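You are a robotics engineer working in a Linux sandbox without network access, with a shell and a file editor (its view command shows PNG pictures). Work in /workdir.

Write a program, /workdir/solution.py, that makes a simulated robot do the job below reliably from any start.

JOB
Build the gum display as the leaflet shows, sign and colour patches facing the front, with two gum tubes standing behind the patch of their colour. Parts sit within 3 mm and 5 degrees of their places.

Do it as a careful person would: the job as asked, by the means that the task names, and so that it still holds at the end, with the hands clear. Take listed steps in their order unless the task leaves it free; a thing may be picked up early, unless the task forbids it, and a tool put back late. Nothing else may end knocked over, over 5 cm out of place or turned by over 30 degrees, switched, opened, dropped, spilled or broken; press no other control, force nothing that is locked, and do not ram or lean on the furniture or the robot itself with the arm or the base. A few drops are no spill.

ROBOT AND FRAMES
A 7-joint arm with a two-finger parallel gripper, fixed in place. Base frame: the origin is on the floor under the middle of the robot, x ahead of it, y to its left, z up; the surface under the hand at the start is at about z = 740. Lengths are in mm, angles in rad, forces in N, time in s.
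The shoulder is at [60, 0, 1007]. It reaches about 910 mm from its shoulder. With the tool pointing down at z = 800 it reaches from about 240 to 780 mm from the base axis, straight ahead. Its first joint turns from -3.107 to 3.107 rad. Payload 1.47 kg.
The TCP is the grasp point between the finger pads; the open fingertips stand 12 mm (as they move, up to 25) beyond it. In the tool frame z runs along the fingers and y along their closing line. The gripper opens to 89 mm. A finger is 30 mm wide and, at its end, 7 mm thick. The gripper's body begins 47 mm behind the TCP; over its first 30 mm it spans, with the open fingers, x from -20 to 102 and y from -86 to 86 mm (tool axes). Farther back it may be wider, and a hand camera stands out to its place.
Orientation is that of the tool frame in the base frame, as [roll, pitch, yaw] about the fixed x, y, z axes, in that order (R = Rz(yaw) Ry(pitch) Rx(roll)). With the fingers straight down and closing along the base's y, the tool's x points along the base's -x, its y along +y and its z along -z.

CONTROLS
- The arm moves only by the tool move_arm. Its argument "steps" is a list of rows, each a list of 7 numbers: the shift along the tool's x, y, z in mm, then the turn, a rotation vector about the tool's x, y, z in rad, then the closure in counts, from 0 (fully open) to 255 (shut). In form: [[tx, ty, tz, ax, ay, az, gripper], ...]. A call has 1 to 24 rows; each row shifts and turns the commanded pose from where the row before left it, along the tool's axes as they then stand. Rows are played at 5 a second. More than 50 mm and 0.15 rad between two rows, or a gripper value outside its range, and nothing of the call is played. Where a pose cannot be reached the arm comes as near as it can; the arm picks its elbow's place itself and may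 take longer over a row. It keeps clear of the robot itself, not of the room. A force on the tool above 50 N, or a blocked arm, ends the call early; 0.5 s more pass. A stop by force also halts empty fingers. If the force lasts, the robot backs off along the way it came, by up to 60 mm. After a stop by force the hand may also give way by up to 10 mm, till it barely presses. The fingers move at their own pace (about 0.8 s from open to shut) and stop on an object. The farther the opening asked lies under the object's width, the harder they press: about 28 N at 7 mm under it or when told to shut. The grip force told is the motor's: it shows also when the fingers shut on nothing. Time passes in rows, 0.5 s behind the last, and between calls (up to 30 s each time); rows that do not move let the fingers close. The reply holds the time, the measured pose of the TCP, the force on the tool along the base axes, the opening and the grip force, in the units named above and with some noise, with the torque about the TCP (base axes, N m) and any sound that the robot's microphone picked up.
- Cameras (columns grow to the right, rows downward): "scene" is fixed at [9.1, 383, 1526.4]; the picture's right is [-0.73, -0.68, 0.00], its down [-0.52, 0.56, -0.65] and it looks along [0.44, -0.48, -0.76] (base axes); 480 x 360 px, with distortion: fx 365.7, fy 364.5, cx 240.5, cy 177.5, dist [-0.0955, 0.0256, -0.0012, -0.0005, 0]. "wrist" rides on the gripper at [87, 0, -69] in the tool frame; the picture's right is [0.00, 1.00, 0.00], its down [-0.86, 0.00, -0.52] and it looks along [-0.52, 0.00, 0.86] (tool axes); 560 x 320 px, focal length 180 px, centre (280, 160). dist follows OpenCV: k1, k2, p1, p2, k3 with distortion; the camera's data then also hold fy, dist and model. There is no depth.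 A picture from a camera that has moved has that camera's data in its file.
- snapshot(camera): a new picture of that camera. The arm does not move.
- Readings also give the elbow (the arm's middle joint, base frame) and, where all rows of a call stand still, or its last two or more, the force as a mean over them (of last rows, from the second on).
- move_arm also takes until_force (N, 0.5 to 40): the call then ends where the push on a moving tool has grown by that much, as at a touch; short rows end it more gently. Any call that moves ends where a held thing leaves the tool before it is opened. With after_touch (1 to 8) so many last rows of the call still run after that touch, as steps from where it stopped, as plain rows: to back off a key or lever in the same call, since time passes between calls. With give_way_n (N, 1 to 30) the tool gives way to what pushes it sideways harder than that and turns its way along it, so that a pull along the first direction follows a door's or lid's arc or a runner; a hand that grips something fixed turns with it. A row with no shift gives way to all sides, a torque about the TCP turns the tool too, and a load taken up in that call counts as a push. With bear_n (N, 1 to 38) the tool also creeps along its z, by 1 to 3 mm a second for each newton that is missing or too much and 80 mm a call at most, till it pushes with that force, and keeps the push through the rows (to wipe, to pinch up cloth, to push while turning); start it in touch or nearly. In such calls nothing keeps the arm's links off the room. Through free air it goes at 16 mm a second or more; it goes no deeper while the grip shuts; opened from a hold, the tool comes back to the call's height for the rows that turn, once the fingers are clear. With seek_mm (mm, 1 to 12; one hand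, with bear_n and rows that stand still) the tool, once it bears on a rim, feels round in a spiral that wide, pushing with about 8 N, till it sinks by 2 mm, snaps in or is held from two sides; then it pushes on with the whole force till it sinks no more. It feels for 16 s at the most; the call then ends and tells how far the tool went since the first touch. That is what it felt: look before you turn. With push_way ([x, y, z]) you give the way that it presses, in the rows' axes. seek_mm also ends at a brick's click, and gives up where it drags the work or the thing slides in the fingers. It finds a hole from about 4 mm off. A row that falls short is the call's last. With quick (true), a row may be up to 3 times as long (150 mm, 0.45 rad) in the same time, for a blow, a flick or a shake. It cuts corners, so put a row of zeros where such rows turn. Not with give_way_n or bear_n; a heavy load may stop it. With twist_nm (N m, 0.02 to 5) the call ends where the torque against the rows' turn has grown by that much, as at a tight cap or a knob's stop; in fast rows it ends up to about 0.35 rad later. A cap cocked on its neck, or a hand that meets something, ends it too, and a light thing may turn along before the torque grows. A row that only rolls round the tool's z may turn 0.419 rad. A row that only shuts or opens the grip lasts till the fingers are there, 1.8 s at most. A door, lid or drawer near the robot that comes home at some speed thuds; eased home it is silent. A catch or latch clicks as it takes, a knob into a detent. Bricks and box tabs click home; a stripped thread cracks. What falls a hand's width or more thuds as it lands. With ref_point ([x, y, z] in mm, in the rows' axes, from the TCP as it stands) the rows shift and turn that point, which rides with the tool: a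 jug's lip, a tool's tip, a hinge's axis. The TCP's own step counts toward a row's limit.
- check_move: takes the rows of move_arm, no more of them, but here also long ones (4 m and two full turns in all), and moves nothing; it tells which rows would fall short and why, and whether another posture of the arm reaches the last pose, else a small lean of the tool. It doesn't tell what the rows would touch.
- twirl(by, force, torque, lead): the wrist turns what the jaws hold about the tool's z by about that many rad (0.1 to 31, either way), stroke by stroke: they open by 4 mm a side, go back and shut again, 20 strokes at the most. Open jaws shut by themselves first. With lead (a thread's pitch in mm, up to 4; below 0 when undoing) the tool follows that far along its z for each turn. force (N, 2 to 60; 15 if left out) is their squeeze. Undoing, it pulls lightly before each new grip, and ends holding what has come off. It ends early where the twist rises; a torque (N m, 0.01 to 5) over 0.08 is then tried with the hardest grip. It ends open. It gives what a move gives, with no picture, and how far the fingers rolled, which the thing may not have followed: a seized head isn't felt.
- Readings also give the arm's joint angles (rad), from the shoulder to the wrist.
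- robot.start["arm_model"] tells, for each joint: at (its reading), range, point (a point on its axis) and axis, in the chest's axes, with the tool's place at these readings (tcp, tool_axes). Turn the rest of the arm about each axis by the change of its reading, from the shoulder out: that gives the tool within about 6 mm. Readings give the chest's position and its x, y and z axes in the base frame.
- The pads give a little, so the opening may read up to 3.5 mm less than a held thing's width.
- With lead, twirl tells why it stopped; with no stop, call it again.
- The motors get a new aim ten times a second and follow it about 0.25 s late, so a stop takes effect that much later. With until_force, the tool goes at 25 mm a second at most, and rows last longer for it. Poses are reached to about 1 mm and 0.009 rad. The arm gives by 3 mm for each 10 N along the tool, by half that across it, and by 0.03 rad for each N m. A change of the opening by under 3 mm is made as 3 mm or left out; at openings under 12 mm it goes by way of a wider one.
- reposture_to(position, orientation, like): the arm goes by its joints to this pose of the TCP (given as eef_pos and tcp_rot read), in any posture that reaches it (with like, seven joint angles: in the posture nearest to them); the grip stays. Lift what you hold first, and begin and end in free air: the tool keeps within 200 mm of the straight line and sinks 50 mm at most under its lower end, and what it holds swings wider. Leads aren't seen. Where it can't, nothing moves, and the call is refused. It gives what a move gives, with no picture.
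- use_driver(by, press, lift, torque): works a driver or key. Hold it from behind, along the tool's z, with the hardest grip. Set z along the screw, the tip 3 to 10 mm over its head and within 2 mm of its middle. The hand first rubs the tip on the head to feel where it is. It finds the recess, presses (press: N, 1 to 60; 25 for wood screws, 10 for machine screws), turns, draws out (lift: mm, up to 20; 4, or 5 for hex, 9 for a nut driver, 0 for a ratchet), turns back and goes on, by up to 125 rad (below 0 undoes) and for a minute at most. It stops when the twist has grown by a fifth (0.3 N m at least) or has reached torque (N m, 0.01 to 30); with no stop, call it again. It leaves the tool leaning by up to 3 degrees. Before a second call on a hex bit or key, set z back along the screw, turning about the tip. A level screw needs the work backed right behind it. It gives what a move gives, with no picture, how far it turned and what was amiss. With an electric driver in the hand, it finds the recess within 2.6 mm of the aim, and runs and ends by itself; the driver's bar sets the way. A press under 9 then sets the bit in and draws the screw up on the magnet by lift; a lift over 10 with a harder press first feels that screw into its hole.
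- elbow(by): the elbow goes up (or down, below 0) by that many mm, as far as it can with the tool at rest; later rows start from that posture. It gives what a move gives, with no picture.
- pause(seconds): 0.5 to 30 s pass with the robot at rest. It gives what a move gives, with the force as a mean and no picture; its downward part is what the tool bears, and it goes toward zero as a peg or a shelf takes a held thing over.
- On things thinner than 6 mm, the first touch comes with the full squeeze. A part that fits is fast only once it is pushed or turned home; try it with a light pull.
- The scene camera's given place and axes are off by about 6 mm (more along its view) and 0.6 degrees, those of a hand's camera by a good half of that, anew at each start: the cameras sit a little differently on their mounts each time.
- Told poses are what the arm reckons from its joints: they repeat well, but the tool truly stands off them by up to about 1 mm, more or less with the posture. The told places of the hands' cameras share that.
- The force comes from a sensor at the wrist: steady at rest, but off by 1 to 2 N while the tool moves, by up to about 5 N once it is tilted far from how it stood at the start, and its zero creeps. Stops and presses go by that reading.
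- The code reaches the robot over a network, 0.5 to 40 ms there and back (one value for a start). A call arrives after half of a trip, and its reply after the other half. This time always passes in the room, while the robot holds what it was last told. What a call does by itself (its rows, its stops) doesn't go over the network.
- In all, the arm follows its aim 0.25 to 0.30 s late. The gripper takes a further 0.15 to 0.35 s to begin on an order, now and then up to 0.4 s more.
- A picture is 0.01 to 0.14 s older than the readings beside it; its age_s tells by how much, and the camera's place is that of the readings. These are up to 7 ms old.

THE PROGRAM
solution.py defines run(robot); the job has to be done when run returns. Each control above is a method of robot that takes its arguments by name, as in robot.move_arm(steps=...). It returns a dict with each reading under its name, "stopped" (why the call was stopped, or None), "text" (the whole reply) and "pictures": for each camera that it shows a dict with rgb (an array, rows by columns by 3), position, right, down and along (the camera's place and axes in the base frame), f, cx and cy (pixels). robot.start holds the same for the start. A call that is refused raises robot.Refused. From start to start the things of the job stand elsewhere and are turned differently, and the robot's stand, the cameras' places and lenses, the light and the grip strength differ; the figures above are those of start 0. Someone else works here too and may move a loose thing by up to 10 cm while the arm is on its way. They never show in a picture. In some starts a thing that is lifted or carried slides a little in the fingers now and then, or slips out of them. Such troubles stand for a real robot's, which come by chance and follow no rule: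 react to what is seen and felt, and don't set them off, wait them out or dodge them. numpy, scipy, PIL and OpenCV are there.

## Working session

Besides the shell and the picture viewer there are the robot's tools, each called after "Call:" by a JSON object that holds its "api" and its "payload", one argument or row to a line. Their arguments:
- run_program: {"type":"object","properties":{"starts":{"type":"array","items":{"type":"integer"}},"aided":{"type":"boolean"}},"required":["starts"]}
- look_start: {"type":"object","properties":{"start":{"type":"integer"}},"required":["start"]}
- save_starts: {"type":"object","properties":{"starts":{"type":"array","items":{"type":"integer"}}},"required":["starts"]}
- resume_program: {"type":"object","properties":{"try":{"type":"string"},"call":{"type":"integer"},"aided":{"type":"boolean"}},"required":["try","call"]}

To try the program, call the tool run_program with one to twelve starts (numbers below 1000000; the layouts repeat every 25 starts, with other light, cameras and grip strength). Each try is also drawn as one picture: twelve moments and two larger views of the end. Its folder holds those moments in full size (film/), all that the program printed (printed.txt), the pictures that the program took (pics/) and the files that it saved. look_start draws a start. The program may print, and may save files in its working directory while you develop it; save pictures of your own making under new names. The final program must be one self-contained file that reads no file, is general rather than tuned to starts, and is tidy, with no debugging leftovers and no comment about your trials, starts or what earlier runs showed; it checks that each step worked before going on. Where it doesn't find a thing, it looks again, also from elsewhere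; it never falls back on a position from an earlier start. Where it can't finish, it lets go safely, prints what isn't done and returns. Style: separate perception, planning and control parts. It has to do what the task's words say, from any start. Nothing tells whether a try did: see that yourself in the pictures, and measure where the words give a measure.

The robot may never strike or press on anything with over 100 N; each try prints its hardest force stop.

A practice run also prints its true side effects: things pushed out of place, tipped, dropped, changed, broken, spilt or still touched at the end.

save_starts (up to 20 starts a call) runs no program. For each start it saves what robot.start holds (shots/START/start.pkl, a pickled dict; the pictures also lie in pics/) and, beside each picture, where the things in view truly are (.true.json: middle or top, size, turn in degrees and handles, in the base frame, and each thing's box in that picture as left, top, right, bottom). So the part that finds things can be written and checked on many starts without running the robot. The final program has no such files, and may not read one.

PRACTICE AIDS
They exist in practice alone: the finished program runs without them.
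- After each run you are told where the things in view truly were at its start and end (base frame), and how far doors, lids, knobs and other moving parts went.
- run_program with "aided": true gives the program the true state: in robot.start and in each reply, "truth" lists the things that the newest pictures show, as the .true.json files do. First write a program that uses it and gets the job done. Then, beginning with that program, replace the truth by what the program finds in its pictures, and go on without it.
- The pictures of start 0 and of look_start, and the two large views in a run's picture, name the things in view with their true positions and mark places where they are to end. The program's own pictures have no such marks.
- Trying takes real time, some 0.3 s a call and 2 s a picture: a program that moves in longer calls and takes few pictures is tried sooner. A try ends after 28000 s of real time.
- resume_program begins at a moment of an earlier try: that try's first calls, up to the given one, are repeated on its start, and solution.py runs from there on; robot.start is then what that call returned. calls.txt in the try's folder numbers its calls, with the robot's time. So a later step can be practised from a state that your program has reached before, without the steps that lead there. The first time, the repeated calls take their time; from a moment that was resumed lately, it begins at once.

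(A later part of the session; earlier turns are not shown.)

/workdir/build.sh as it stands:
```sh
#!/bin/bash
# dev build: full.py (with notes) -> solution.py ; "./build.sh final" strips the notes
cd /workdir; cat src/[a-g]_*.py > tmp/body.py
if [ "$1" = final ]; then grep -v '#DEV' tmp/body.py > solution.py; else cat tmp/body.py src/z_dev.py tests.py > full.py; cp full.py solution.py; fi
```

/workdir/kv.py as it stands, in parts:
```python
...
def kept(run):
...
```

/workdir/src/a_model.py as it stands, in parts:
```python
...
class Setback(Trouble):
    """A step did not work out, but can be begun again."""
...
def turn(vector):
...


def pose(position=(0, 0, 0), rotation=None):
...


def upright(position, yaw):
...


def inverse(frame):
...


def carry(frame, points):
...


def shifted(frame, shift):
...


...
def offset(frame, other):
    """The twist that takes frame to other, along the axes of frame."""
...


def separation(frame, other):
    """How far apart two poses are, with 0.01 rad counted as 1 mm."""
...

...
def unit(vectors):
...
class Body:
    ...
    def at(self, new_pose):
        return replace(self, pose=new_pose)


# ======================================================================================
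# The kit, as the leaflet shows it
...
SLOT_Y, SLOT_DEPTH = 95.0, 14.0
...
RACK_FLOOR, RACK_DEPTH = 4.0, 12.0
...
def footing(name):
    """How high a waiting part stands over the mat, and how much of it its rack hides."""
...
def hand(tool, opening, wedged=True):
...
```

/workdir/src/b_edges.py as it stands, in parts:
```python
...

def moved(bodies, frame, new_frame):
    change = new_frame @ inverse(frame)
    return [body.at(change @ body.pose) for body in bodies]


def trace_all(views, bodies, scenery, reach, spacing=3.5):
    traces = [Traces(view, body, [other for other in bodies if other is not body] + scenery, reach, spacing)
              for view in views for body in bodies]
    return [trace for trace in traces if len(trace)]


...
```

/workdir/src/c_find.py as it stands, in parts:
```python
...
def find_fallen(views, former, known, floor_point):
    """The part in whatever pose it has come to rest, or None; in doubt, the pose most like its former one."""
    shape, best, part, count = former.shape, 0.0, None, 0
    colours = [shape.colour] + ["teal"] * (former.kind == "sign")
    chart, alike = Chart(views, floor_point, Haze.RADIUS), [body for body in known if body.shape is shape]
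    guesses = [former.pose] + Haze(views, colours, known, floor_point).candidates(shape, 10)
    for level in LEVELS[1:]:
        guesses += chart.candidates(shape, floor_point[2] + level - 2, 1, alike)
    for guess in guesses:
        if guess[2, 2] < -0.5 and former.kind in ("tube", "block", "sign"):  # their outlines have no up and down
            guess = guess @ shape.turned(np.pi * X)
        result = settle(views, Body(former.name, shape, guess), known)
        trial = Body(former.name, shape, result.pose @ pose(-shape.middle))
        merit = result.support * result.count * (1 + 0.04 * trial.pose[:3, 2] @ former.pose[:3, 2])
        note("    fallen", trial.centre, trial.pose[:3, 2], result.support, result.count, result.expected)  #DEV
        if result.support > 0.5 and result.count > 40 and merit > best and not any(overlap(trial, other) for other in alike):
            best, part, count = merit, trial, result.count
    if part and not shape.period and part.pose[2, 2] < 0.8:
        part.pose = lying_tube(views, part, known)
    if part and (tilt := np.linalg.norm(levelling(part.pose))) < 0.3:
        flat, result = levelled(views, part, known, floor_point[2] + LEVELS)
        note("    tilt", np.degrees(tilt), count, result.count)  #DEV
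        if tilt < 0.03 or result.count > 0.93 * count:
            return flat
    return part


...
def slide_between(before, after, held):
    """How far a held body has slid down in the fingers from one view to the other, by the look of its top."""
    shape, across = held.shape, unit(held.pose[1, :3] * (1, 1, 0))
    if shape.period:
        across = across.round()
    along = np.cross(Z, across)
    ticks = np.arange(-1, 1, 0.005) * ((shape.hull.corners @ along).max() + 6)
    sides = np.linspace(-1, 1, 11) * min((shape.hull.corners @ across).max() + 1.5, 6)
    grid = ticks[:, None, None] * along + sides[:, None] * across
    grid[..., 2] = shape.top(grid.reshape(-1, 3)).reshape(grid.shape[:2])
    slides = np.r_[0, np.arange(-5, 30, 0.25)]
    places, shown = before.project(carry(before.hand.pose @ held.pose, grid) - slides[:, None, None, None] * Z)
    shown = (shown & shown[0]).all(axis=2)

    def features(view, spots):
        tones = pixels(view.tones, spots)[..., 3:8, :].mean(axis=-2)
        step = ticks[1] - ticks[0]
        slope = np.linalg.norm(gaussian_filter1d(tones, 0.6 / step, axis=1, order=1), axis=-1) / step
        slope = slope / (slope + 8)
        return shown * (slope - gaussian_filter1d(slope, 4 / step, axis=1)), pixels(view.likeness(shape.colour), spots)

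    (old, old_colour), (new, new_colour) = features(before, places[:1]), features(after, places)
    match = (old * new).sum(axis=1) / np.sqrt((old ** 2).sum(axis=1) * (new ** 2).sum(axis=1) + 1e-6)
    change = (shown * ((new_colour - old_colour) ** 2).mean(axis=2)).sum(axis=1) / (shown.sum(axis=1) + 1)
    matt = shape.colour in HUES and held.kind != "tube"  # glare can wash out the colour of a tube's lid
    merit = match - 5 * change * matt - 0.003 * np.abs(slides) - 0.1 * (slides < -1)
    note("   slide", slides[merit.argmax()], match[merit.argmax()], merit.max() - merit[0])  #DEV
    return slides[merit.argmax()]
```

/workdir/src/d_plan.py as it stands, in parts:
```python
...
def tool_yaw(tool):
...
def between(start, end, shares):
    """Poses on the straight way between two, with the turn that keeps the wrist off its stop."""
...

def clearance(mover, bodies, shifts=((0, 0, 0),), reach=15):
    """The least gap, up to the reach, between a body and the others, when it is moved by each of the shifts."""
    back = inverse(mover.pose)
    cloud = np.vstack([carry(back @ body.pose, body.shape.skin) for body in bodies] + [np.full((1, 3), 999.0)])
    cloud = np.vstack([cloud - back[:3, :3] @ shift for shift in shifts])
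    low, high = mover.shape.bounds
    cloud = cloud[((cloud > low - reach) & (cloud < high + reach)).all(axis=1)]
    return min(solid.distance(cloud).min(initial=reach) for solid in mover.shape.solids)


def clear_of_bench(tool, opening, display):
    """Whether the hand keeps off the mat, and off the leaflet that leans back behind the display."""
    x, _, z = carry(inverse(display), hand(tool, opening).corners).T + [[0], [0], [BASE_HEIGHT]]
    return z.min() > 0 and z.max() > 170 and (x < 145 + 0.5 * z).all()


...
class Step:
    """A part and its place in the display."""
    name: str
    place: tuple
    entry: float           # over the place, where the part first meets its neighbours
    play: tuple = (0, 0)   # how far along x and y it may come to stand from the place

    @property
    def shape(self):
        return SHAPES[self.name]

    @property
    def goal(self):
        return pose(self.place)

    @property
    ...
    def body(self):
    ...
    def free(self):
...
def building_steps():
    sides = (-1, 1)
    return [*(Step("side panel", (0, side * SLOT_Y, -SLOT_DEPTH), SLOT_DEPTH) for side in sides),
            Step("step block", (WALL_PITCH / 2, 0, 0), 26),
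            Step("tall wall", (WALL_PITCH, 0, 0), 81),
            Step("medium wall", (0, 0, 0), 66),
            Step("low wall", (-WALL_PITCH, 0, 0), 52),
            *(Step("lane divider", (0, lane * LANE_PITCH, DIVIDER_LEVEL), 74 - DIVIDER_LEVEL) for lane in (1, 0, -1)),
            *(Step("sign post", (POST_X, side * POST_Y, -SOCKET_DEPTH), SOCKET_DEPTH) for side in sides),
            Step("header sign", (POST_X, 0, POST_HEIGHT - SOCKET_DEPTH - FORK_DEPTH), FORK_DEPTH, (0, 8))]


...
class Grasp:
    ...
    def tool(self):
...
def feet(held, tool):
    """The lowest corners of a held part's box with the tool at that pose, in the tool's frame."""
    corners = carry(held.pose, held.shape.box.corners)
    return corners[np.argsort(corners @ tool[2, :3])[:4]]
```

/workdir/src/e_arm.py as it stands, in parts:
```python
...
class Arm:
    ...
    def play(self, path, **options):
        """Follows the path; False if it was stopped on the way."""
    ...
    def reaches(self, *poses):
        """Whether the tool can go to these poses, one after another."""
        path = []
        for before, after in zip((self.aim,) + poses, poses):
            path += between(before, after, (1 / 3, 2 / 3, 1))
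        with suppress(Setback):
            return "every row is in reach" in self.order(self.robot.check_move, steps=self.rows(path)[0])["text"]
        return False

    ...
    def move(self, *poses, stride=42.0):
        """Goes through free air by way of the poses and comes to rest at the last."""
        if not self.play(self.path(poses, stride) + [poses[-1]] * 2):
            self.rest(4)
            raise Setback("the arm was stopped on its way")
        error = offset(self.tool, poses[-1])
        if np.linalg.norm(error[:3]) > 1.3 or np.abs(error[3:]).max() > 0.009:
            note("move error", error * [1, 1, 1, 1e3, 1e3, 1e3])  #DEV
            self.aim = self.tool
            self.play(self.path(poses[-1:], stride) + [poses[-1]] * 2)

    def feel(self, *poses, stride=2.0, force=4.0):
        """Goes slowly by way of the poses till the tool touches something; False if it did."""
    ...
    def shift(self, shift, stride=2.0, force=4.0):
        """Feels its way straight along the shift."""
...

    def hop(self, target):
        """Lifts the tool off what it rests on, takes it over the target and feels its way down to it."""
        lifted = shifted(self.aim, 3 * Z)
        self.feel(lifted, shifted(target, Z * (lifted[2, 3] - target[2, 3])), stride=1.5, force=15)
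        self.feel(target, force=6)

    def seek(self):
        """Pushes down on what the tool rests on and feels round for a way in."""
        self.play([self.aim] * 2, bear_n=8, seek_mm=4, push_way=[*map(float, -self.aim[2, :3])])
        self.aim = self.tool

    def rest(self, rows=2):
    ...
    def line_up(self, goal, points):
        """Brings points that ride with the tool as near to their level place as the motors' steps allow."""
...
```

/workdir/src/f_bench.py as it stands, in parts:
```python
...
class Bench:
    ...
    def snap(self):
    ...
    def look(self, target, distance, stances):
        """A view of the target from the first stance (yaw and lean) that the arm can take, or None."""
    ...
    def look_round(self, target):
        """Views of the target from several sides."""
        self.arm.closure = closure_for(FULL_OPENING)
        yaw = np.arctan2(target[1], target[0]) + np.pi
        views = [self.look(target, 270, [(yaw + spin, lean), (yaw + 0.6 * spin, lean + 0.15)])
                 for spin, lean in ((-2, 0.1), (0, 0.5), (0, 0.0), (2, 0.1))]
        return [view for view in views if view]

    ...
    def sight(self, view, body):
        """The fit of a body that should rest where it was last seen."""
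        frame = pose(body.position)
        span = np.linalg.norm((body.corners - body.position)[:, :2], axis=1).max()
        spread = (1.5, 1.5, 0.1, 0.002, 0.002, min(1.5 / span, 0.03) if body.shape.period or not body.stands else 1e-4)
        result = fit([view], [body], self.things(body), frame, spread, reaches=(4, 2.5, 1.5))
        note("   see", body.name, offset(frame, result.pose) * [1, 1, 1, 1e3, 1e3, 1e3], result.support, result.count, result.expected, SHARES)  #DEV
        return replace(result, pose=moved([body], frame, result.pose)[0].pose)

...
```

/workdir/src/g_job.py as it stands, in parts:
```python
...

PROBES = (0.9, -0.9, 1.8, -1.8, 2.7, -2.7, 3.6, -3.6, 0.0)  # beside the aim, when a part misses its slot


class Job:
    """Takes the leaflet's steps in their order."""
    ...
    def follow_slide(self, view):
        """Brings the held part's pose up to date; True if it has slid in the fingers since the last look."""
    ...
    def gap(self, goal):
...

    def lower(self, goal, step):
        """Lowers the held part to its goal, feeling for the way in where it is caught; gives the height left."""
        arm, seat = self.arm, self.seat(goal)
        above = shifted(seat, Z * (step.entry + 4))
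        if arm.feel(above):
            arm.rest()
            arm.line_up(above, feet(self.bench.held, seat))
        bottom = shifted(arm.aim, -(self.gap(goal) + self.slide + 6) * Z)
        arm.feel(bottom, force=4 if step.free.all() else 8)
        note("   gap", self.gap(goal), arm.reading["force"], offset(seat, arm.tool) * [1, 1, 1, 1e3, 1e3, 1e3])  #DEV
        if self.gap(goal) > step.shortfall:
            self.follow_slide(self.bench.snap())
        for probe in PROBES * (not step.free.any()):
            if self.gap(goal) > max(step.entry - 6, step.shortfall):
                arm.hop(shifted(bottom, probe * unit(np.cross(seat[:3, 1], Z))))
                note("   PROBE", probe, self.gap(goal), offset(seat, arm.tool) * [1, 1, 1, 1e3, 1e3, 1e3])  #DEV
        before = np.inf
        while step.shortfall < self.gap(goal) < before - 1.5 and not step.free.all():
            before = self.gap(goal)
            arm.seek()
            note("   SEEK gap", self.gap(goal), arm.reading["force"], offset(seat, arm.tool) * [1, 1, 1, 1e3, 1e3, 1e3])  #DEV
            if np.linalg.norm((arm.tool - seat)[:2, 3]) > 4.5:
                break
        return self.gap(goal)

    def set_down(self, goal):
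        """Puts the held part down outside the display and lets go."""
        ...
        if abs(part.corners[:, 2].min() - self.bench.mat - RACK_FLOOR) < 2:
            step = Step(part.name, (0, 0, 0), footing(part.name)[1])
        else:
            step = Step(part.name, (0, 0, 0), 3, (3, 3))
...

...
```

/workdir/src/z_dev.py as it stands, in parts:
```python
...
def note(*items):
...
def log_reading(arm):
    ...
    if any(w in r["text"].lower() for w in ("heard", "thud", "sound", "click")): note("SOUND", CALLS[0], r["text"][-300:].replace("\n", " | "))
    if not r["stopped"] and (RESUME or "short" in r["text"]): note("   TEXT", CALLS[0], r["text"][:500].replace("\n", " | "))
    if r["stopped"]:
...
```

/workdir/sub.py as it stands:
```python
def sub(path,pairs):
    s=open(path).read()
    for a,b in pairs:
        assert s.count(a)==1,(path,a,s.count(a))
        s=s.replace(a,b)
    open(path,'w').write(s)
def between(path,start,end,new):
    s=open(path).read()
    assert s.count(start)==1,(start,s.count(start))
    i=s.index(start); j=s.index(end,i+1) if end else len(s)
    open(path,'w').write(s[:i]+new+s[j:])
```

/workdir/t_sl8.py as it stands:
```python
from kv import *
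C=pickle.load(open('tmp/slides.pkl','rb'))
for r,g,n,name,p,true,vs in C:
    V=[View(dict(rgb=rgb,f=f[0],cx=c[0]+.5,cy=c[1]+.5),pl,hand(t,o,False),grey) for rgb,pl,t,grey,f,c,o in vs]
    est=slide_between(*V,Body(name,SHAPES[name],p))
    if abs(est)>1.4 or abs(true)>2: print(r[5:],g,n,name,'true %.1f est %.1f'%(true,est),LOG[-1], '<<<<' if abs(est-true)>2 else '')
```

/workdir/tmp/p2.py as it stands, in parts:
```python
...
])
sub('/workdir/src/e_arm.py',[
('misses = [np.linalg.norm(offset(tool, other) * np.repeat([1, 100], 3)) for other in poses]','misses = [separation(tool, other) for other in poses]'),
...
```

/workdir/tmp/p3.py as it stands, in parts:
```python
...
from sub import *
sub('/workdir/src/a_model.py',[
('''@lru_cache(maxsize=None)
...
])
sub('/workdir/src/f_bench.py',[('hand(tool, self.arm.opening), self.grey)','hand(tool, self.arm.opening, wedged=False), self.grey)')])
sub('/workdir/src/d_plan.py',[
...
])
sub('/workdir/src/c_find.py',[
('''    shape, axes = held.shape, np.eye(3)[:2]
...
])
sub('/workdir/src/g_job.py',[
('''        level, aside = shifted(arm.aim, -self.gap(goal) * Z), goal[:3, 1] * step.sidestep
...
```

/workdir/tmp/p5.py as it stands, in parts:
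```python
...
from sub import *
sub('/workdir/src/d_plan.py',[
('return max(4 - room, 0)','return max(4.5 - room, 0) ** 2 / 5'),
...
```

```bash
cd /workdir && export OMP_NUM_THREADS=1 OPENBLAS_NUM_THREADS=1; python - <<'E'
from sub import *
sub('src/c_find.py',[("""- 0.003 * np.abs(slides) - 0.1 * (slides < -1)
""","""- 0.003 * np.abs(slides) - 0.2 * (np.abs(slides) > 1)
"""),("    return slides[merit.argmax()]\n","    return max(slides[merit.argmax()], 0.0)\n"),
("""        merit = result.support * result.count * (1 + 0.04 * trial.pose[:3, 2] @ former.pose[:3, 2])
""","""        rests = trial.corners[:, 2].min() < floor_point[2] + RACK_FLOOR + 3 or clearance(trial, known) < 4
        merit = result.support * result.count * (0.7 + 0.3 * rests + 0.04 * trial.pose[:3, 2] @ former.pose[:3, 2])
""")])
s=open('src/d_plan.py').read()
i=s.index('def clearance('); j=s.index('def clear_of_bench')
cl=s[i:j]; open('src/d_plan.py','w').write(s[:i]+s[j:])
s=open('src/b_edges.py').read()
i=s.index('def moved('); j=s.index('def trace_all')
mv=s[i:j]; open('src/b_edges.py','w').write(s[:i]+s[j:])
sub('src/a_model.py',[("""        return replace(self, pose=new_pose)


""","""        return replace(self, pose=new_pose)


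"""+mv+cl)])
sub('src/d_plan.py',[("""    play: tuple = (0, 0)   # how far along x and y it may come to stand from the place
""","""    play: tuple = (0, 0)   # how far along x and y it may come to stand from the place
    slot: bool = False     # whether it goes into a slot that is hardly longer than its foot
"""),("""-SLOT_DEPTH), SLOT_DEPTH) for side""","""-SLOT_DEPTH), SLOT_DEPTH, slot=True) for side"""),
("""    return corners[np.argsort(corners @ tool[2, :3])[:4]]
""","""    return corners[np.argsort(corners @ tool[2, :3])[:4]]


def foot_line(held, tool):
    \"\"\"The middle of a held part's foot with the tool at that pose, and its longer side.\"\"\"
    corners = carry(tool, feet(held, tool))
    return corners.mean(axis=0), sorted(corners - corners[0], key=np.linalg.norm)[2]
""")])
between('src/e_arm.py','    def hop(self','    def seek(self','''    def snug_up(self, direction, most):
        """Creeps along the direction, a mm at a time, till something pushes back."""
        self.rest()
        unloaded = np.array(self.reading["force"])
        for _ in range(most):
            self.play([shifted(self.aim, direction)] * 2)
            note("   snug", self.tool[:3, 3] @ direction, (unloaded - self.reading["force"]) @ direction, self.reading["force"])  #DEV
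            if (unloaded - self.reading["force"]) @ direction > 2:
                return

''')
sub('src/e_arm.py',[('''        """Whether the tool can go to these poses, one after another."""
        path = []
''','''        """Whether the tool can go to these poses, one after another, with some reach to spare."""
        path, poses = [], tuple(shifted(target, 4 * unit(target[:3, 3] * (1, 1, 0))) for target in poses)
'''),
('''        if not self.play(self.path(poses, stride) + [poses[-1]] * 2):
            self.rest(4)
            raise Setback("the arm was stopped on its way")
''','''        if not self.play(self.path(poses, stride) + [poses[-1]] * 2):
            nearly = [index for index, via in enumerate(poses[:-1]) if separation(self.tool, via) < 20]
            if nearly and not self.reading["stopped"]:  # a pose on the way lay just out of reach
                return self.move(*poses[nearly[-1] + 1:], stride=stride)
            self.rest(4)
            raise Setback("the arm was stopped on its way")
''')])
sub('src/f_bench.py',[('''        views = [self.look(target, 270, [(yaw + spin, lean), (yaw + 0.6 * spin, lean + 0.15)])
                 for spin, lean in ((-2, 0.1), (0, 0.5), (0, 0.0), (2, 0.1))]
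''','''        views = [self.look(target, 270, [(yaw + spin, lean) for spin, lean in stances]) for stances in ROUND]
'''),("""KIT = [""","""ROUND = (((-2, 0.1), (-1.2, 0.25), (-2.2, -0.3)), ((0, 0.5), (0, 0.65)),  # four stances, with some to fall back on
         ((0, 0.0), (0, 0.15), (0.8, 0.5)), ((2, 0.1), (1.2, 0.25), (2.2, -0.3)))
KIT = ["""),
("""        frame = pose(body.position)
        span""","""        frame = upright(body.position, tool_yaw(view.hand.pose))
        span""")])
sub('src/g_job.py',[("""PROBES = (0.9, -0.9, 1.8, -1.8, 2.7, -2.7, 3.6, -3.6, 0.0)  # beside the aim, when a part misses its slot


""",""),("footing(part.name)[1])\n        else","footing(part.name)[1], slot=True)\n        else")])
between('src/g_job.py','    def lower(self','        before = np.inf','''    def line_up(self, target):
        """Takes the held part exactly to where it is when the tool is at the target."""
        if self.arm.feel(target):
            self.arm.rest()
            self.arm.line_up(target, feet(self.bench.held, target))

    def start_in_slot(self, seat, depth):
        """Dips one end of a plate into its slot and slides it to the slot's end, so that the other end clears the rim."""
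        arm, (middle, side) = self.arm, foot_line(self.bench.held, seat)
        along = unit(side)
        tilted = pose(middle, turn(np.cross(Z, along) * 5 / np.linalg.norm(side))) @ pose(-middle) @ seat
        self.line_up(shifted(tilted, Z * (depth + 6.5) - 3 * along))
        if not arm.shift(-14 * Z, 0.7, force=3):
            note("   dipped", offset(seat, arm.tool) * [1, 1, 1, 1e3, 1e3, 1e3], arm.reading["force"], arm.reading["torque"])  #DEV
            arm.shift(1.5 * Z, force=15)
            arm.snug_up(along, 8)
            arm.shift(-4.5 * Z, 1, force=6)
            note("   entered", offset(seat, arm.tool) * [1, 1, 1, 1e3, 1e3, 1e3], arm.reading["force"], arm.reading["torque"])  #DEV
        arm.feel(shifted(arm.aim @ inverse(tilted) @ seat, -0.7 * along - 2 * Z), stride=0.7, force=8)

    def lower(self, goal, step):
        """Lowers the held part to its goal, feeling for the way in where it is caught; gives the height left."""
        arm, seat = self.arm, self.seat(goal)
        if step.slot and np.linalg.norm(foot_line(self.bench.held, seat)[1]) > 100:
            self.start_in_slot(seat, step.entry)
        else:
            self.line_up(shifted(seat, Z * (step.entry + 4)))
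        arm.shift(-(self.gap(goal) + self.slide + 6) * Z, force=4 if step.free.all() else 8)
        note("   gap", self.gap(goal), arm.reading["force"], offset(seat, arm.tool) * [1, 1, 1, 1e3, 1e3, 1e3])  #DEV
        if self.gap(goal) > step.shortfall:
            self.follow_slide(self.bench.snap())
''')
E
cat > tests.py <<'E'
TESTS = []
RESUME = ("030_start3", 61, 2)
E
sed -i 's/(RESUME or "short" in r\["text"\])/"short" in r["text"]/' src/z_dev.py; ./build.sh; python t_sl8.py | grep -c '<<<'
```

```text
3
```

Call:
{"api": "resume_program", "payload": {
  "try": "030_start3",
  "call": 61,
  "aided": true
}}

```text
start 3: the program ran to its end; ended at 152 s after 56 calls; force stops 0; side effects: none; picture: runs/033_start3/film.png
truly, at the start (base frame, mm): side panel middle [482.0, -285.0, 802.0], turned -90.0 degrees; side panel middle [482.0, -399.0, 802.0], turned -90.0 degrees; step block middle [462.0, 134.0, 763.0], turned -90.0 degrees; low wall middle [280.0, 107.0, 776.0], turned -90.0 degrees; medium wall middle [356.0, 107.0, 785.0], turned -90.0 degrees; tall wall middle [318.0, 107.0, 790.0], turned -90.0 degrees; lane divider middle [482.0, -247.0, 777.0], turned -90.0 degrees; lane divider middle [482.0, -323.0, 777.0], turned -90.0 degrees; lane divider middle [482.0, -361.0, 777.0], turned -90.0 degrees; sign post middle [540.0, 175.0, 820.0], turned -90.0 degrees; sign post middle [540.0, 95.0, 820.0], turned -90.0 degrees; header sign middle [394.0, 107.0, 789.0], turned -90.0 degrees; teal gum tube middle [377.0, -246.0, 787.0], turned -55.0 degrees; teal gum tube middle [290.0, -316.0, 787.0], turned -106.0 degrees; orange gum tube middle [358.0, -384.0, 787.0], turned -21.0 degrees; orange gum tube middle [290.0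, -180.0, 787.0], turned -140.0 degrees
truly, at the end (base frame, mm): side panel middle [495.0, -190.0, 806.0], turned -90.0 degrees; side panel middle [495.0, 0.0, 806.0], turned -90.0 degrees; step block middle [462.0, 134.0, 763.0], turned -90.0 degrees; low wall middle [280.0, 107.0, 776.0], turned -90.0 degrees; medium wall middle [356.0, 107.0, 785.0], turned -90.0 degrees; tall wall middle [318.0, 107.0, 790.0], turned -90.0 degrees; lane divider middle [482.0, -247.0, 777.0], turned -90.0 degrees; lane divider middle [482.0, -323.0, 777.0], turned -90.0 degrees; lane divider middle [482.0, -361.0, 777.0], turned -90.0 degrees; sign post middle [540.0, 175.0, 820.0], turned -90.0 degrees; sign post middle [540.0, 95.0, 820.0], turned -90.0 degrees; header sign middle [394.0, 107.0, 789.0], turned -90.0 degrees; teal gum tube middle [377.0, -246.0, 787.0], turned -55.0 degrees; teal gum tube middle [290.0, -316.0, 787.0], turned -106.0 degrees; orange gum tube middle [358.0, -384.0, 787.0], turned -21.0 degrees; orange gum tube middle [290.0, -180.0, 787.0], turned -140.0 degrees
```

```bash
cd /workdir && cut -c1-200 runs/033_start3/log.txt
```

```text
===== side panel [  0. -95. -14.] call 61
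grasp 63 [ 5.    0.   73.15] width 5.0 from [ 0.  0. -1.] to [-0. -0. -1.] [0. 0. 1.] [15. 15.]
   snap 65
   see side panel [ 0.96 -0.43  0.01  0.33 -0.43 -7.88] 0.88 58 60 [0.8  0.96 0.95]
   see orange gum tube [ 1.61  0.46  0.01  0.02  0.3  -0.  ] 0.85 19 20 [0.8  0.94 0.91]
   see white gum tube [-0.33 -0.46 -0.   -0.39  0.37 -0.  ] 0.82 38 44 [0.91 0.79 0.85]
   see teal gum tube [ 0.1   0.32 -0.    0.   -0.   -0.  ] 0.7 8 8 [0.5 0.9 0.9]
   see purple gum tube [0.41 0.32 0.   0.08 0.07 0.  ] 0.69 13 14 [0.5  0.88 0.88]
   see white gum tube [0. 0. 0. 0. 0. 0.] 0.0 0 0 [0.5  0.88 0.88]
   at grasp [ 0.54  0.69 -0.79 -1.3  -0.19 -0.93]
   closed 5.1 19.5 [0.1, 1.2, 0.2]
   snap 69
   held [ 0.72  0.09  0.01 -1.54  0.06 -6.14] 0.74 66
   snap 74
   slide 0.0 0.86 0.0
   display [ 0.96 -0.1   0.  ] 1.25 0.91 321
   held [ 0.03 -0.19  0.    0.51 -0.09 -3.31] 0.72 66
   stopped: 80 stopped in row 6: touch [ 499.5 -190.7  830.4] [0.8, 0.1, 0.5] 5.1
   gap 0.28 [0.8, 0.1, 0.5] [-2.13  0.48 -0.28 -2.55  0.15  3.68]
   opened 13.0 12.9 [-0.5   0.22  0.1   2.19 -0.04  0.73 -0.38]
   snap 84
   display [-0.02 -0.    0.  ] -0.87 0.97 251
   placed [-0.59 -0.33  0.5  -1.12 -3.16 -1.04] 0.88 59 [0.8  0.96 0.95]
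===== side panel [  0.  95. -14.] call 84
grasp 86 [ 5.    0.   73.15] width 5.0 from [ 0.  0. -1.] to [ 0.  0. -1.] [0. 0. 1.] [15. 15.]
   snap 88
   see side panel [ 0.65 -0.77 -0.   -0.3   0.17 -2.12] 0.83 60 62 [0.7  0.98 0.95]
   see orange gum tube [ 0.09 -1.78  0.    0.21  0.04 -0.  ] 0.85 22 22 [0.75 0.94 0.96]
   see teal gum tube [ 0.15 -0.78  0.   -0.11  0.42 -0.  ] 0.92 57 60 [0.94 0.9  0.94]
   see purple gum tube [-0.14 -0.89  0.    0.09 -0.03 -0.  ] 0.69 13 14 [0.5  0.88 0.88]
   at grasp [ 0.45  0.93 -0.08 -4.16 -2.09  1.57]
   closed 5.1 19.8 [0.2, 1.5, 0.1]
   snap 92
   held [-0.24 -0.02 -0.   -2.9  -0.04 -6.36] 0.78 68
   snap 98
   slide 7.0 0.3 0.22
   snap 101
   slide 7.0 0.31 0.38
   display [-1.41 -0.34  0.  ] -1.55 0.88 287
   held [-0.   -0.08 -0.06  1.64 -1.11 -1.61] 0.72 62
   stopped: 107 stopped in row 7: touch [498.4  -0.4 835.5] [0.9, -0.1, 0.9] 4.8
   gap -0.88 [0.9, -0.1, 0.9] [-1.9  -0.16  0.89 -0.34  3.94 -0.21]
   opened 13.0 12.9 [-0.25  0.1   0.25  2.33 -0.04  0.71  0.03]
   snap 111
   display [-0.46 -0.41  0.  ] 0.21 0.8 253
   placed [-0.38  0.03  0.44 -5.44 -0.47  0.97] 0.83 64 [0.7  0.98 0.96]
   stopped: 115 stopped in row 4: touch [500.2  -1.4 867.7] [-0.9, 0.2, 0.7] 0.0
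   PRESS True 1.78
```

```bash
cd /workdir && python - <<'E'
from sub import *
sub('src/d_plan.py',[('''and its longer side."""
    corners = carry(tool, feet(held, tool))
    return corners.mean(axis=0), sorted(corners - corners[0], key=np.linalg.norm)[2]
''','''and its longer side, away from the camera."""
    corners = carry(tool, feet(held, tool))
    side = sorted(corners - corners[0], key=np.linalg.norm)[2]
    return corners.mean(axis=0), -side if side @ tool[:3, 0] > 0 else side
''')])
sub('src/g_job.py',[("- 3 * along))","- 2.5 * along))")])
E
./build.sh
```

```text
(no output)
```

Call:
{"api": "resume_program", "payload": {
  "try": "030_start3",
  "call": 61,
  "aided": true
}}

```text
start 3: the program ran to its end; ended at 167 s after 75 calls; force stops 0; side effects: none; picture: runs/034_start3/film.png
truly, at the start (base frame, mm): side panel middle [482.0, -285.0, 802.0], turned -90.0 degrees; side panel middle [482.0, -399.0, 802.0], turned -90.0 degrees; step block middle [462.0, 134.0, 763.0], turned -90.0 degrees; low wall middle [280.0, 107.0, 776.0], turned -90.0 degrees; medium wall middle [356.0, 107.0, 785.0], turned -90.0 degrees; tall wall middle [318.0, 107.0, 790.0], turned -90.0 degrees; lane divider middle [482.0, -247.0, 777.0], turned -90.0 degrees; lane divider middle [482.0, -323.0, 777.0], turned -90.0 degrees; lane divider middle [482.0, -361.0, 777.0], turned -90.0 degrees; sign post middle [540.0, 175.0, 820.0], turned -90.0 degrees; sign post middle [540.0, 95.0, 820.0], turned -90.0 degrees; header sign middle [394.0, 107.0, 789.0], turned -90.0 degrees; teal gum tube middle [377.0, -246.0, 787.0], turned -55.0 degrees; teal gum tube middle [290.0, -316.0, 787.0], turned -106.0 degrees; orange gum tube middle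 [358.0, -384.0, 787.0], turned -21.0 degrees; orange gum tube middle [290.0, -180.0, 787.0], turned -140.0 degrees
truly, at the end (base frame, mm): side panel middle [494.0, -190.0, 806.0], turned -90.0 degrees; side panel middle [494.0, 0.0, 806.0], turned -90.0 degrees; step block middle [462.0, 134.0, 763.0], turned -90.0 degrees; low wall middle [280.0, 107.0, 776.0], turned -90.0 degrees; medium wall middle [356.0, 107.0, 785.0], turned -90.0 degrees; tall wall middle [318.0, 107.0, 790.0], turned -90.0 degrees; lane divider middle [482.0, -247.0, 777.0], turned -90.0 degrees; lane divider middle [482.0, -323.0, 777.0], turned -90.0 degrees; lane divider middle [482.0, -361.0, 777.0], turned -90.0 degrees; sign post middle [540.0, 175.0, 820.0], turned -90.0 degrees; sign post middle [540.0, 95.0, 820.0], turned -90.0 degrees; header sign middle [394.0, 107.0, 789.0], turned -90.0 degrees; teal gum tube middle [377.0, -246.0, 787.0], turned -55.0 degrees; teal gum tube middle [290.0, -316.0, 787.0], turned -106.0 degrees; orange gum tube middle [358.0, -384.0, 787.0], turned -21.0 degrees; orange gum tube middle [290.0, -180.0, 787.0], turned -140.0 degrees
```

```bash
cd /workdir && cut -c1-200 runs/034_start3/log.txt | grep -v "see .* tube"
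```

```text
===== side panel [  0. -95. -14.] call 61
grasp 63 [ 5.    0.   73.15] width 5.0 from [ 0.  0. -1.] to [-0. -0. -1.] [0. 0. 1.] [15. 15.]
   snap 65
   see side panel [ 0.64 -0.58  0.01 -0.2  -0.13 -5.61] 0.77 56 59 [0.6  0.98 0.93]
   at grasp [ 0.64  0.02 -1.09 -3.84 -0.5   1.33]
   closed 4.8 20.1 [0.2, 0.2, 0.2]
   snap 69
   held [ 0.79  0.15  0.01 -1.2   0.14 -5.47] 0.74 65
   snap 74
   slide 0.0 0.84 0.0
   display [ 0.88 -0.09  0.  ] 0.41 0.87 311
   held [ 0.04 -0.2   0.01  0.53  0.07 -3.53] 0.76 66
   line up 0.67
   stopped: 82 stopped in row 15: touch [ 501.9 -190.1  842.7] [-0.2, 0.1, 0.2] 4.8
   dipped [  0.22  -0.07 -12.38  -4.91  39.68   0.52] [-0.2, 0.1, 0.2] [0.01, -0.04, 0.0]
   snug -501.94 0.2 [0.0, 0.2, -0.5]
   snug -500.45 0.1 [-0.1, 0.5, -0.5]
   snug -499.65 0.2 [0.0, 0.2, 0.0]
   snug -498.64 0.0 [-0.2, 0.2, -0.2]
   snug -498.35 0.69 [0.5, 1.1, 0.0]
   snug -497.95 2.0 [1.8, 0.4, 0.3]
   snug -497.35 4.0 [3.8, 0.8, -0.3]
   entered [ -5.38   0.11 -10.76  -4.91  47.68   0.54] [3.7, 0.6, 1.0] [0.03, -0.17, -0.02]
   stopped: 94 stopped in row 7: touch [ 499.4 -189.7  831.3] [2.5, 0.1, 1.1] 5.1
   gap 0.98 [2.5, 0.1, 1.1] [-2.25 -0.49 -0.97 -7.91 -0.32 -0.61]
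   opened 13.0 12.9 [-0.45  0.22  0.04  2.19 -0.01  0.73 -0.4 ]
   snap 98
   display [-0.36  0.03  0.  ] 0.66 0.92 243
   placed [-0.34 -0.26  0.44 -0.01 -0.74 -1.91] 0.77 58 [0.6  0.98 0.94]
===== side panel [  0.  95. -14.] call 98
grasp 100 [ 5.    0.   73.15] width 5.0 from [ 0.  0. -1.] to [ 0.  0. -1.] [0. 0. 1.] [15. 15.]
   snap 102
   see side panel [-0.3  -0.52  0.   -0.14 -0.12 -2.42] 0.71 56 60 [0.5  0.98 0.92]
   at grasp [ 0.58  0.09  0.22 -2.   -0.79 -0.74]
   closed 4.8 19.9 [-0.5, 0.1, 0.3]
   snap 106
   held [ 0.97  0.15  0.01 -1.28  0.1  -6.09] 0.76 65
   snap 112
   slide 0.0 0.86 0.0
   display [-0.64 -0.37  0.  ] -3.14 0.83 279
   held [ 0.04 -0.19  0.02  0.39  0.07 -0.66] 0.77 67
   line up 0.76
   stopped: 120 stopped in row 15: touch [502.2   0.  841.2] [-0.3, 0.2, -0.1] 4.8
   dipped [  0.29  -0.52 -12.12  -6.62  42.98  -4.16] [-0.3, 0.2, -0.1] [-0.03, -0.06, 0.01]
   snug -500.98 0.31 [0.1, 0.2, -0.5]
   snug -499.38 0.3 [0.1, 1.1, -0.1]
   snug -498.28 0.3 [0.1, 0.4, -0.4]
   snug -497.38 0.11 [-0.1, 0.2, -0.6]
   snug -497.08 1.9 [1.7, 0.7, -0.1]
   snug -496.78 3.0 [2.8, 0.5, -0.9]
   entered [-4.91 -0.21 -9.81 -0.66 40.96 -2.29] [2.7, 1.0, 0.6] [0.03, -0.14, -0.05]
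   stopped: 131 stopped in row 7: touch [499.7  -0.3 829.5] [0.5, -0.2, 0.7] 4.8
   gap 0.42 [0.5, -0.2, 0.7] [-2.2  -0.23 -0.41 -4.71  0.97 -2.34]
   opened 13.0 12.9 [-0.2   0.12  0.21  2.33 -0.05  0.69  0.04]
   snap 135
   display [-0.59 -0.22  0.  ] 1.0 0.81 258
   placed [-0.44  0.12  0.5  -5.38 -0.22  0.54] 0.93 60 [0.9  0.96 0.97]
```

```bash
cd /workdir && export OMP_NUM_THREADS=1 OPENBLAS_NUM_THREADS=1; cat > t_x.py <<'E'
from kv import *
K=kept('runs/034_start3')
for n in sorted(K):
    k=K[n]; print(n,'tool',k['tool'][:3,3],'display',k['display'][:3,3],'held',k['held'] and carry(k['tool']@k['held'][1],[0,0,49]),'stray',k['stray'] and carry(k['stray'][1],[0,0,49]),[carry(p,[0,0,49]) for a,p,_ in k['loose'] if a=='side panel'],[x['centre'] for x in k['truth'] if x['name']=='side panel'])
print(k['mount'])
E
python t_x.py; grep -E "calibration|^display" runs/030_start3/log.txt runs/028_start3/log.txt runs/030_start18/log.txt runs/030_start7/log.txt runs/030_start19/log.txt runs/028_start{4,16,23}/log.txt; python t_ov.py runs/034_start3 180,0,380,320,4 69 74 2>&1 | tail -3
```

```text
65 tool [ 487.9 -285.7  896.2] display [494.96 -95.12 770.18] held None stray None [array([ 480.94, -400.28,  801.56]), array([ 482.01, -286.12,  801.54])] [[482.0, -285.0, 802.0], [482.0, -399.0, 802.0]]
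69 tool [ 487.  -285.5  826.7] display [494.96 -95.12 770.18] held None stray [ 481.37 -285.55  801.55] [array([ 480.94, -400.28,  801.56])] [[482.0, -286.0, 802.0], [482.0, -399.0, 802.0]]
74 tool [ 501.2 -189.7  853.4] display [494.96 -95.12 770.18] held [ 494.65 -190.01  828.29] stray None [array([ 480.94, -400.28,  801.56])] [[496.0, -190.0, 829.0], [482.0, -399.0, 802.0]]
98 tool [ 498.3 -190.2  904.1] display [495.79 -95.21 770.19] held None stray [ 492.91 -189.92  806.17] [array([ 480.94, -400.28,  801.56])] [[495.0, -190.0, 806.0], [482.0, -399.0, 802.0]]
102 tool [ 486.9 -400.9  895.2] display [495.37 -95.18 770.19] held None stray None [array([ 480.94, -400.28,  801.56])] [[495.0, -190.0, 806.0], [482.0, -399.0, 802.0]]
106 tool [ 486.8 -399.8  825.5] display [495.37 -95.18 770.19] held None stray [ 481.24 -399.77  801.57] [] [[495.0, -190.0, 806.0], [482.0, -400.0, 802.0]]
112 tool [503.    0.2 850.3] display [495.37 -95.18 770.19] held [496.35  -0.03 826.41] stray None [] [[495.0, -190.0, 806.0], [498.0, 0.0, 827.0]]
135 tool [499.    0.2 903.3] display [494.43 -95.54 770.19] held None stray [493.12  -0.44 805.6 ] [] [[494.0, -190.0, 806.0], [494.0, 0.0, 806.0]]
[[  0.    -0.86  -0.51  89.32]
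 [  1.    -0.     0.    -0.25]
 [ -0.    -0.51   0.86 -74.53]
 [  0.     0.     0.     1.  ]]
runs/030_start3/log.txt:calibration [-0.45  0.91 -4.62  3.36  2.9  -0.45] rms 0.46
runs/030_start3/log.txt:display [494.96 -95.12 770.18] -0.4 grey [83.1  82.94 82.77]
runs/028_start3/log.txt:calibration [-0.53  0.04 -4.12  0.37  3.15  0.3 ] rms 0.39
runs/028_start3/log.txt:display [494.9  -95.29 769.63] -0.43 grey [83.94 83.36 83.27]
runs/030_start18/log.txt:calibration [-3.25 -2.3  -4.68  2.54  3.44  2.39] rms 0.45
runs/030_start18/log.txt:display [452.72 388.65 770.89] 45.29 grey [84.52 81.91 76.63]
runs/030_start7/log.txt:calibration [ 0.68  2.55  6.27 -1.87  1.79 -0.04] rms 0.48
runs/030_start7/log.txt:display [524.13 318.62 771.24] 44.69 grey [107.29 106.23 106.94]
runs/030_start19/log.txt:calibration [ 0.2   0.56  5.57  3.97  0.28 -0.27] rms 0.55
runs/030_start19/log.txt:display [594.01 319.11 771.54] 45.02 grey [72.09 73.6  73.42]
runs/028_start4/log.txt:calibration [ 0.2  -3.41  1.42  0.04 -5.72 -1.56] rms 0.48
runs/028_start4/log.txt:display [487.17 353.72 770.82] 44.94 grey [87.67 86.96 87.12]
runs/028_start16/log.txt:calibration [-3.68  2.15 -3.41  0.25 -0.81  0.4 ] rms 0.57
runs/028_start16/log.txt:display [ 494.56 -145.38  770.77] -0.12 grey [106.17 107.03 101.24]
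runs/028_start23/log.txt:calibration [ 0.75  3.92  0.69 -2.65 -1.53  1.61] rms 0.34
runs/028_start23/log.txt:display [452.59 388.94 771.53] 45.07 grey [90.4  85.27 79.06]
```

```bash
cd /workdir && python - <<'E'
from sub import *
sub('src/g_job.py',[("arm.shift(-4.5 * Z, 1, force=6)\n            note(\"   entered","arm.shift(-5.5 * Z, 1, force=6)\n            note(\"   entered")])
E
cat > tests.py <<'E'
TESTS = [("sign post",(-110,20,15),(0,-0.25,0),0.2),("side panel",(-160,10,15),(0.25,0,0),0.1),("tall wall",(-20,-20,45),(0,-0.25,0),0.3)]
E
./build.sh
```

```text
(no output)
```

Call:
{"api": "run_program", "payload": {
  "starts": [0,6],
  "aided": true
}}

```text
start 0: the program ran to its end; ended at 2062 s after 1026 calls; force stops 2, the hardest at 50 N; side effects: none; picture: runs/035_start0/film.png
truly, at the start (base frame, mm): side panel middle [482.0, -235.0, 802.0], turned -90.0 degrees; side panel middle [482.0, -349.0, 802.0], turned -90.0 degrees; step block middle [462.0, 184.0, 763.0], turned -90.0 degrees; low wall middle [280.0, 157.0, 776.0], turned -90.0 degrees; medium wall middle [356.0, 157.0, 785.0], turned -90.0 degrees; tall wall middle [318.0, 157.0, 790.0], turned -90.0 degrees; lane divider middle [482.0, -197.0, 777.0], turned -90.0 degrees; lane divider middle [482.0, -273.0, 777.0], turned -90.0 degrees; lane divider middle [482.0, -311.0, 777.0], turned -90.0 degrees; sign post middle [540.0, 225.0, 820.0], turned -90.0 degrees; sign post middle [540.0, 145.0, 820.0], turned -90.0 degrees; header sign middle [394.0, 157.0, 789.0], turned -90.0 degrees; teal gum tube middle [358.0, -198.0, 787.0], turned -55.0 degrees; teal gum tube middle [290.0, -266.0, 787.0], turned -106.0 degrees; orange gum tube middle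 [358.0, -334.0, 787.0], turned -21.0 degrees; orange gum tube middle [298.0, -112.0, 787.0], turned -33.0 degrees
truly, at the end (base frame, mm): side panel middle [364.0, -66.0, 766.0], turned -58.0 degrees; side panel middle [486.0, -351.0, 802.0], turned -91.0 degrees; step block middle [471.0, 182.0, 763.0], turned -90.0 degrees; low wall middle [433.0, -8.0, 773.0], turned 31.0 degrees; medium wall middle [368.0, 157.0, 785.0], turned -91.0 degrees; tall wall middle [499.0, 157.0, 798.0], turned -1.0 degrees; lane divider middle [487.0, -198.0, 777.0], turned -91.0 degrees; lane divider middle [487.0, -275.0, 777.0], turned -91.0 degrees; lane divider middle [487.0, -313.0, 777.0], turned -91.0 degrees; sign post middle [553.0, 223.0, 820.0], turned -90.0 degrees; sign post middle [391.0, -102.0, 769.0], turned -93.0 degrees; header sign middle [408.0, 156.0, 789.0], turned -91.0 degrees; teal gum tube middle [377.0, -184.0, 787.0], turned -154.0 degrees; teal gum tube middle [297.0, -265.0, 787.0], turned -107.0 degrees; orange gum tube middle [363.0, -334.0, 787.0], turned -22.0 degrees; orange gum tube middle [300.0, -114.0, 787.0], turned -30.0 degrees
sign post: TEST DROP
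sign post: things had to be moved before it could be taken the right way
sign post: things had to be moved before it could be taken the right way
sign post: things had to be moved before it could be taken the right way
sign post: things had to be moved before it could be taken the right way
sign post: things had to be moved before it could be taken the right way
sign post: things had to be moved before it could be taken the right way
sign post: things had to be moved before it could be taken the right way
sign post: things had to be moved before it could be taken the right way
sign post: things had to be moved before it could be taken the right way
sign post: things had to be moved before it could be taken the right way
sign post: things had to be moved before it could be taken the right way
sign post: things had to be moved before it could be taken the right way
sign post: things had to be moved before it could be taken the right way
FAILED sign post the sign post could not be put in place 586
side panel: TEST DROP
side panel: things have been moved
side panel: the fingers did not close on it
side panel: the fingers did not close on it
FAILED side panel the hand has no room to take the side panel 704
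tall wall: TEST DROP
tall wall: things have been moved
tall wall: things had to be moved before it could be taken the right way
tall wall: the arm was stopped on its way
tall wall: the arm was stopped on its way
tall wall: things have been moved
tall wall: things had to be moved before it could be taken the right way
tall wall: things have been moved
tall wall: things have been moved
tall wall: things have been moved
tall wall: things had to be moved before it could be taken the right way
FAILED tall wall the hand has no room to take the tall wall 1024

start 6: the program ran to its end; ended at 1095 s after 665 calls; force stops 3, the hardest at 60 N; side effects: none; picture: runs/035_start6/film.png
truly, at the start (base frame, mm): side panel middle [613.0, 210.0, 802.0], turned -45.0 degrees; side panel middle [694.0, 130.0, 802.0], turned -45.0 degrees; step block middle [303.0, 492.0, 763.0], turned -45.0 degrees; low wall middle [193.0, 344.0, 776.0], turned -45.0 degrees; medium wall middle [247.0, 398.0, 785.0], turned -45.0 degrees; tall wall middle [220.0, 371.0, 790.0], turned -45.0 degrees; lane divider middle [586.0, 237.0, 777.0], turned -45.0 degrees; lane divider middle [640.0, 183.0, 777.0], turned -45.0 degrees; lane divider middle [667.0, 156.0, 777.0], turned -45.0 degrees; sign post middle [329.0, 576.0, 820.0], turned -45.0 degrees; sign post middle [385.0, 520.0, 820.0], turned -45.0 degrees; header sign middle [274.0, 425.0, 789.0], turned -45.0 degrees; teal gum tube middle [499.0, 149.0, 787.0], turned -10.0 degrees; teal gum tube middle [499.0, 52.0, 787.0], turned -61.0 degrees; orange gum tube middle [595.0, 52.0, 787.0], turned 24.0 degrees; orange gum tube middle [395.0, 159.0, 787.0], turned -1.0 degrees
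truly, at the end (base frame, mm): side panel middle [395.0, 187.0, 751.0], turned -143.0 degrees; side panel middle [707.0, 117.0, 802.0], turned -42.0 degrees; step block middle [298.0, 460.0, 763.0], turned -42.0 degrees; low wall middle [195.0, 307.0, 776.0], turned -42.0 degrees; medium wall middle [471.0, 336.0, 803.0], turned 0.0 degrees; tall wall middle [364.0, 224.0, 763.0], turned -35.0 degrees; lane divider middle [594.0, 219.0, 777.0], turned -42.0 degrees; lane divider middle [650.0, 168.0, 777.0], turned -42.0 degrees; lane divider middle [679.0, 142.0, 777.0], turned -42.0 degrees; sign post middle [320.0, 544.0, 820.0], turned -43.0 degrees; sign post middle [380.0, 490.0, 820.0], turned -42.0 degrees; header sign middle [272.0, 391.0, 789.0], turned -42.0 degrees; teal gum tube middle [512.0, 126.0, 787.0], turned -7.0 degrees; teal gum tube middle [516.0, 30.0, 787.0], turned -58.0 degrees; orange gum tube middle [612.0, 35.0, 787.0], turned 27.0 degrees; orange gum tube middle [404.0, 128.0, 787.0], turned 2.0 degrees
sign post: TEST DROP
sign post: things had to be moved before it could be taken the right way
RECOVERED sign post 156
side panel: TEST DROP
side panel: things have been moved
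side panel: things had to be moved before it could be taken the right way
side panel: things had to be moved before it could be taken the right way
FAILED side panel the hand has no room to take the side panel 305
tall wall: TEST DROP
tall wall: things had to be moved before it could be taken the right way
tall wall: the arm was stopped on its way
tall wall: the fingers did not close on it
tall wall: the arm was stopped on its way
tall wall: the arm was stopped on its way
tall wall: the fingers did not close on it
tall wall: things have been moved
tall wall: things had to be moved before it could be taken the right way
tall wall: things have been moved
RECOVERED tall wall 664
```

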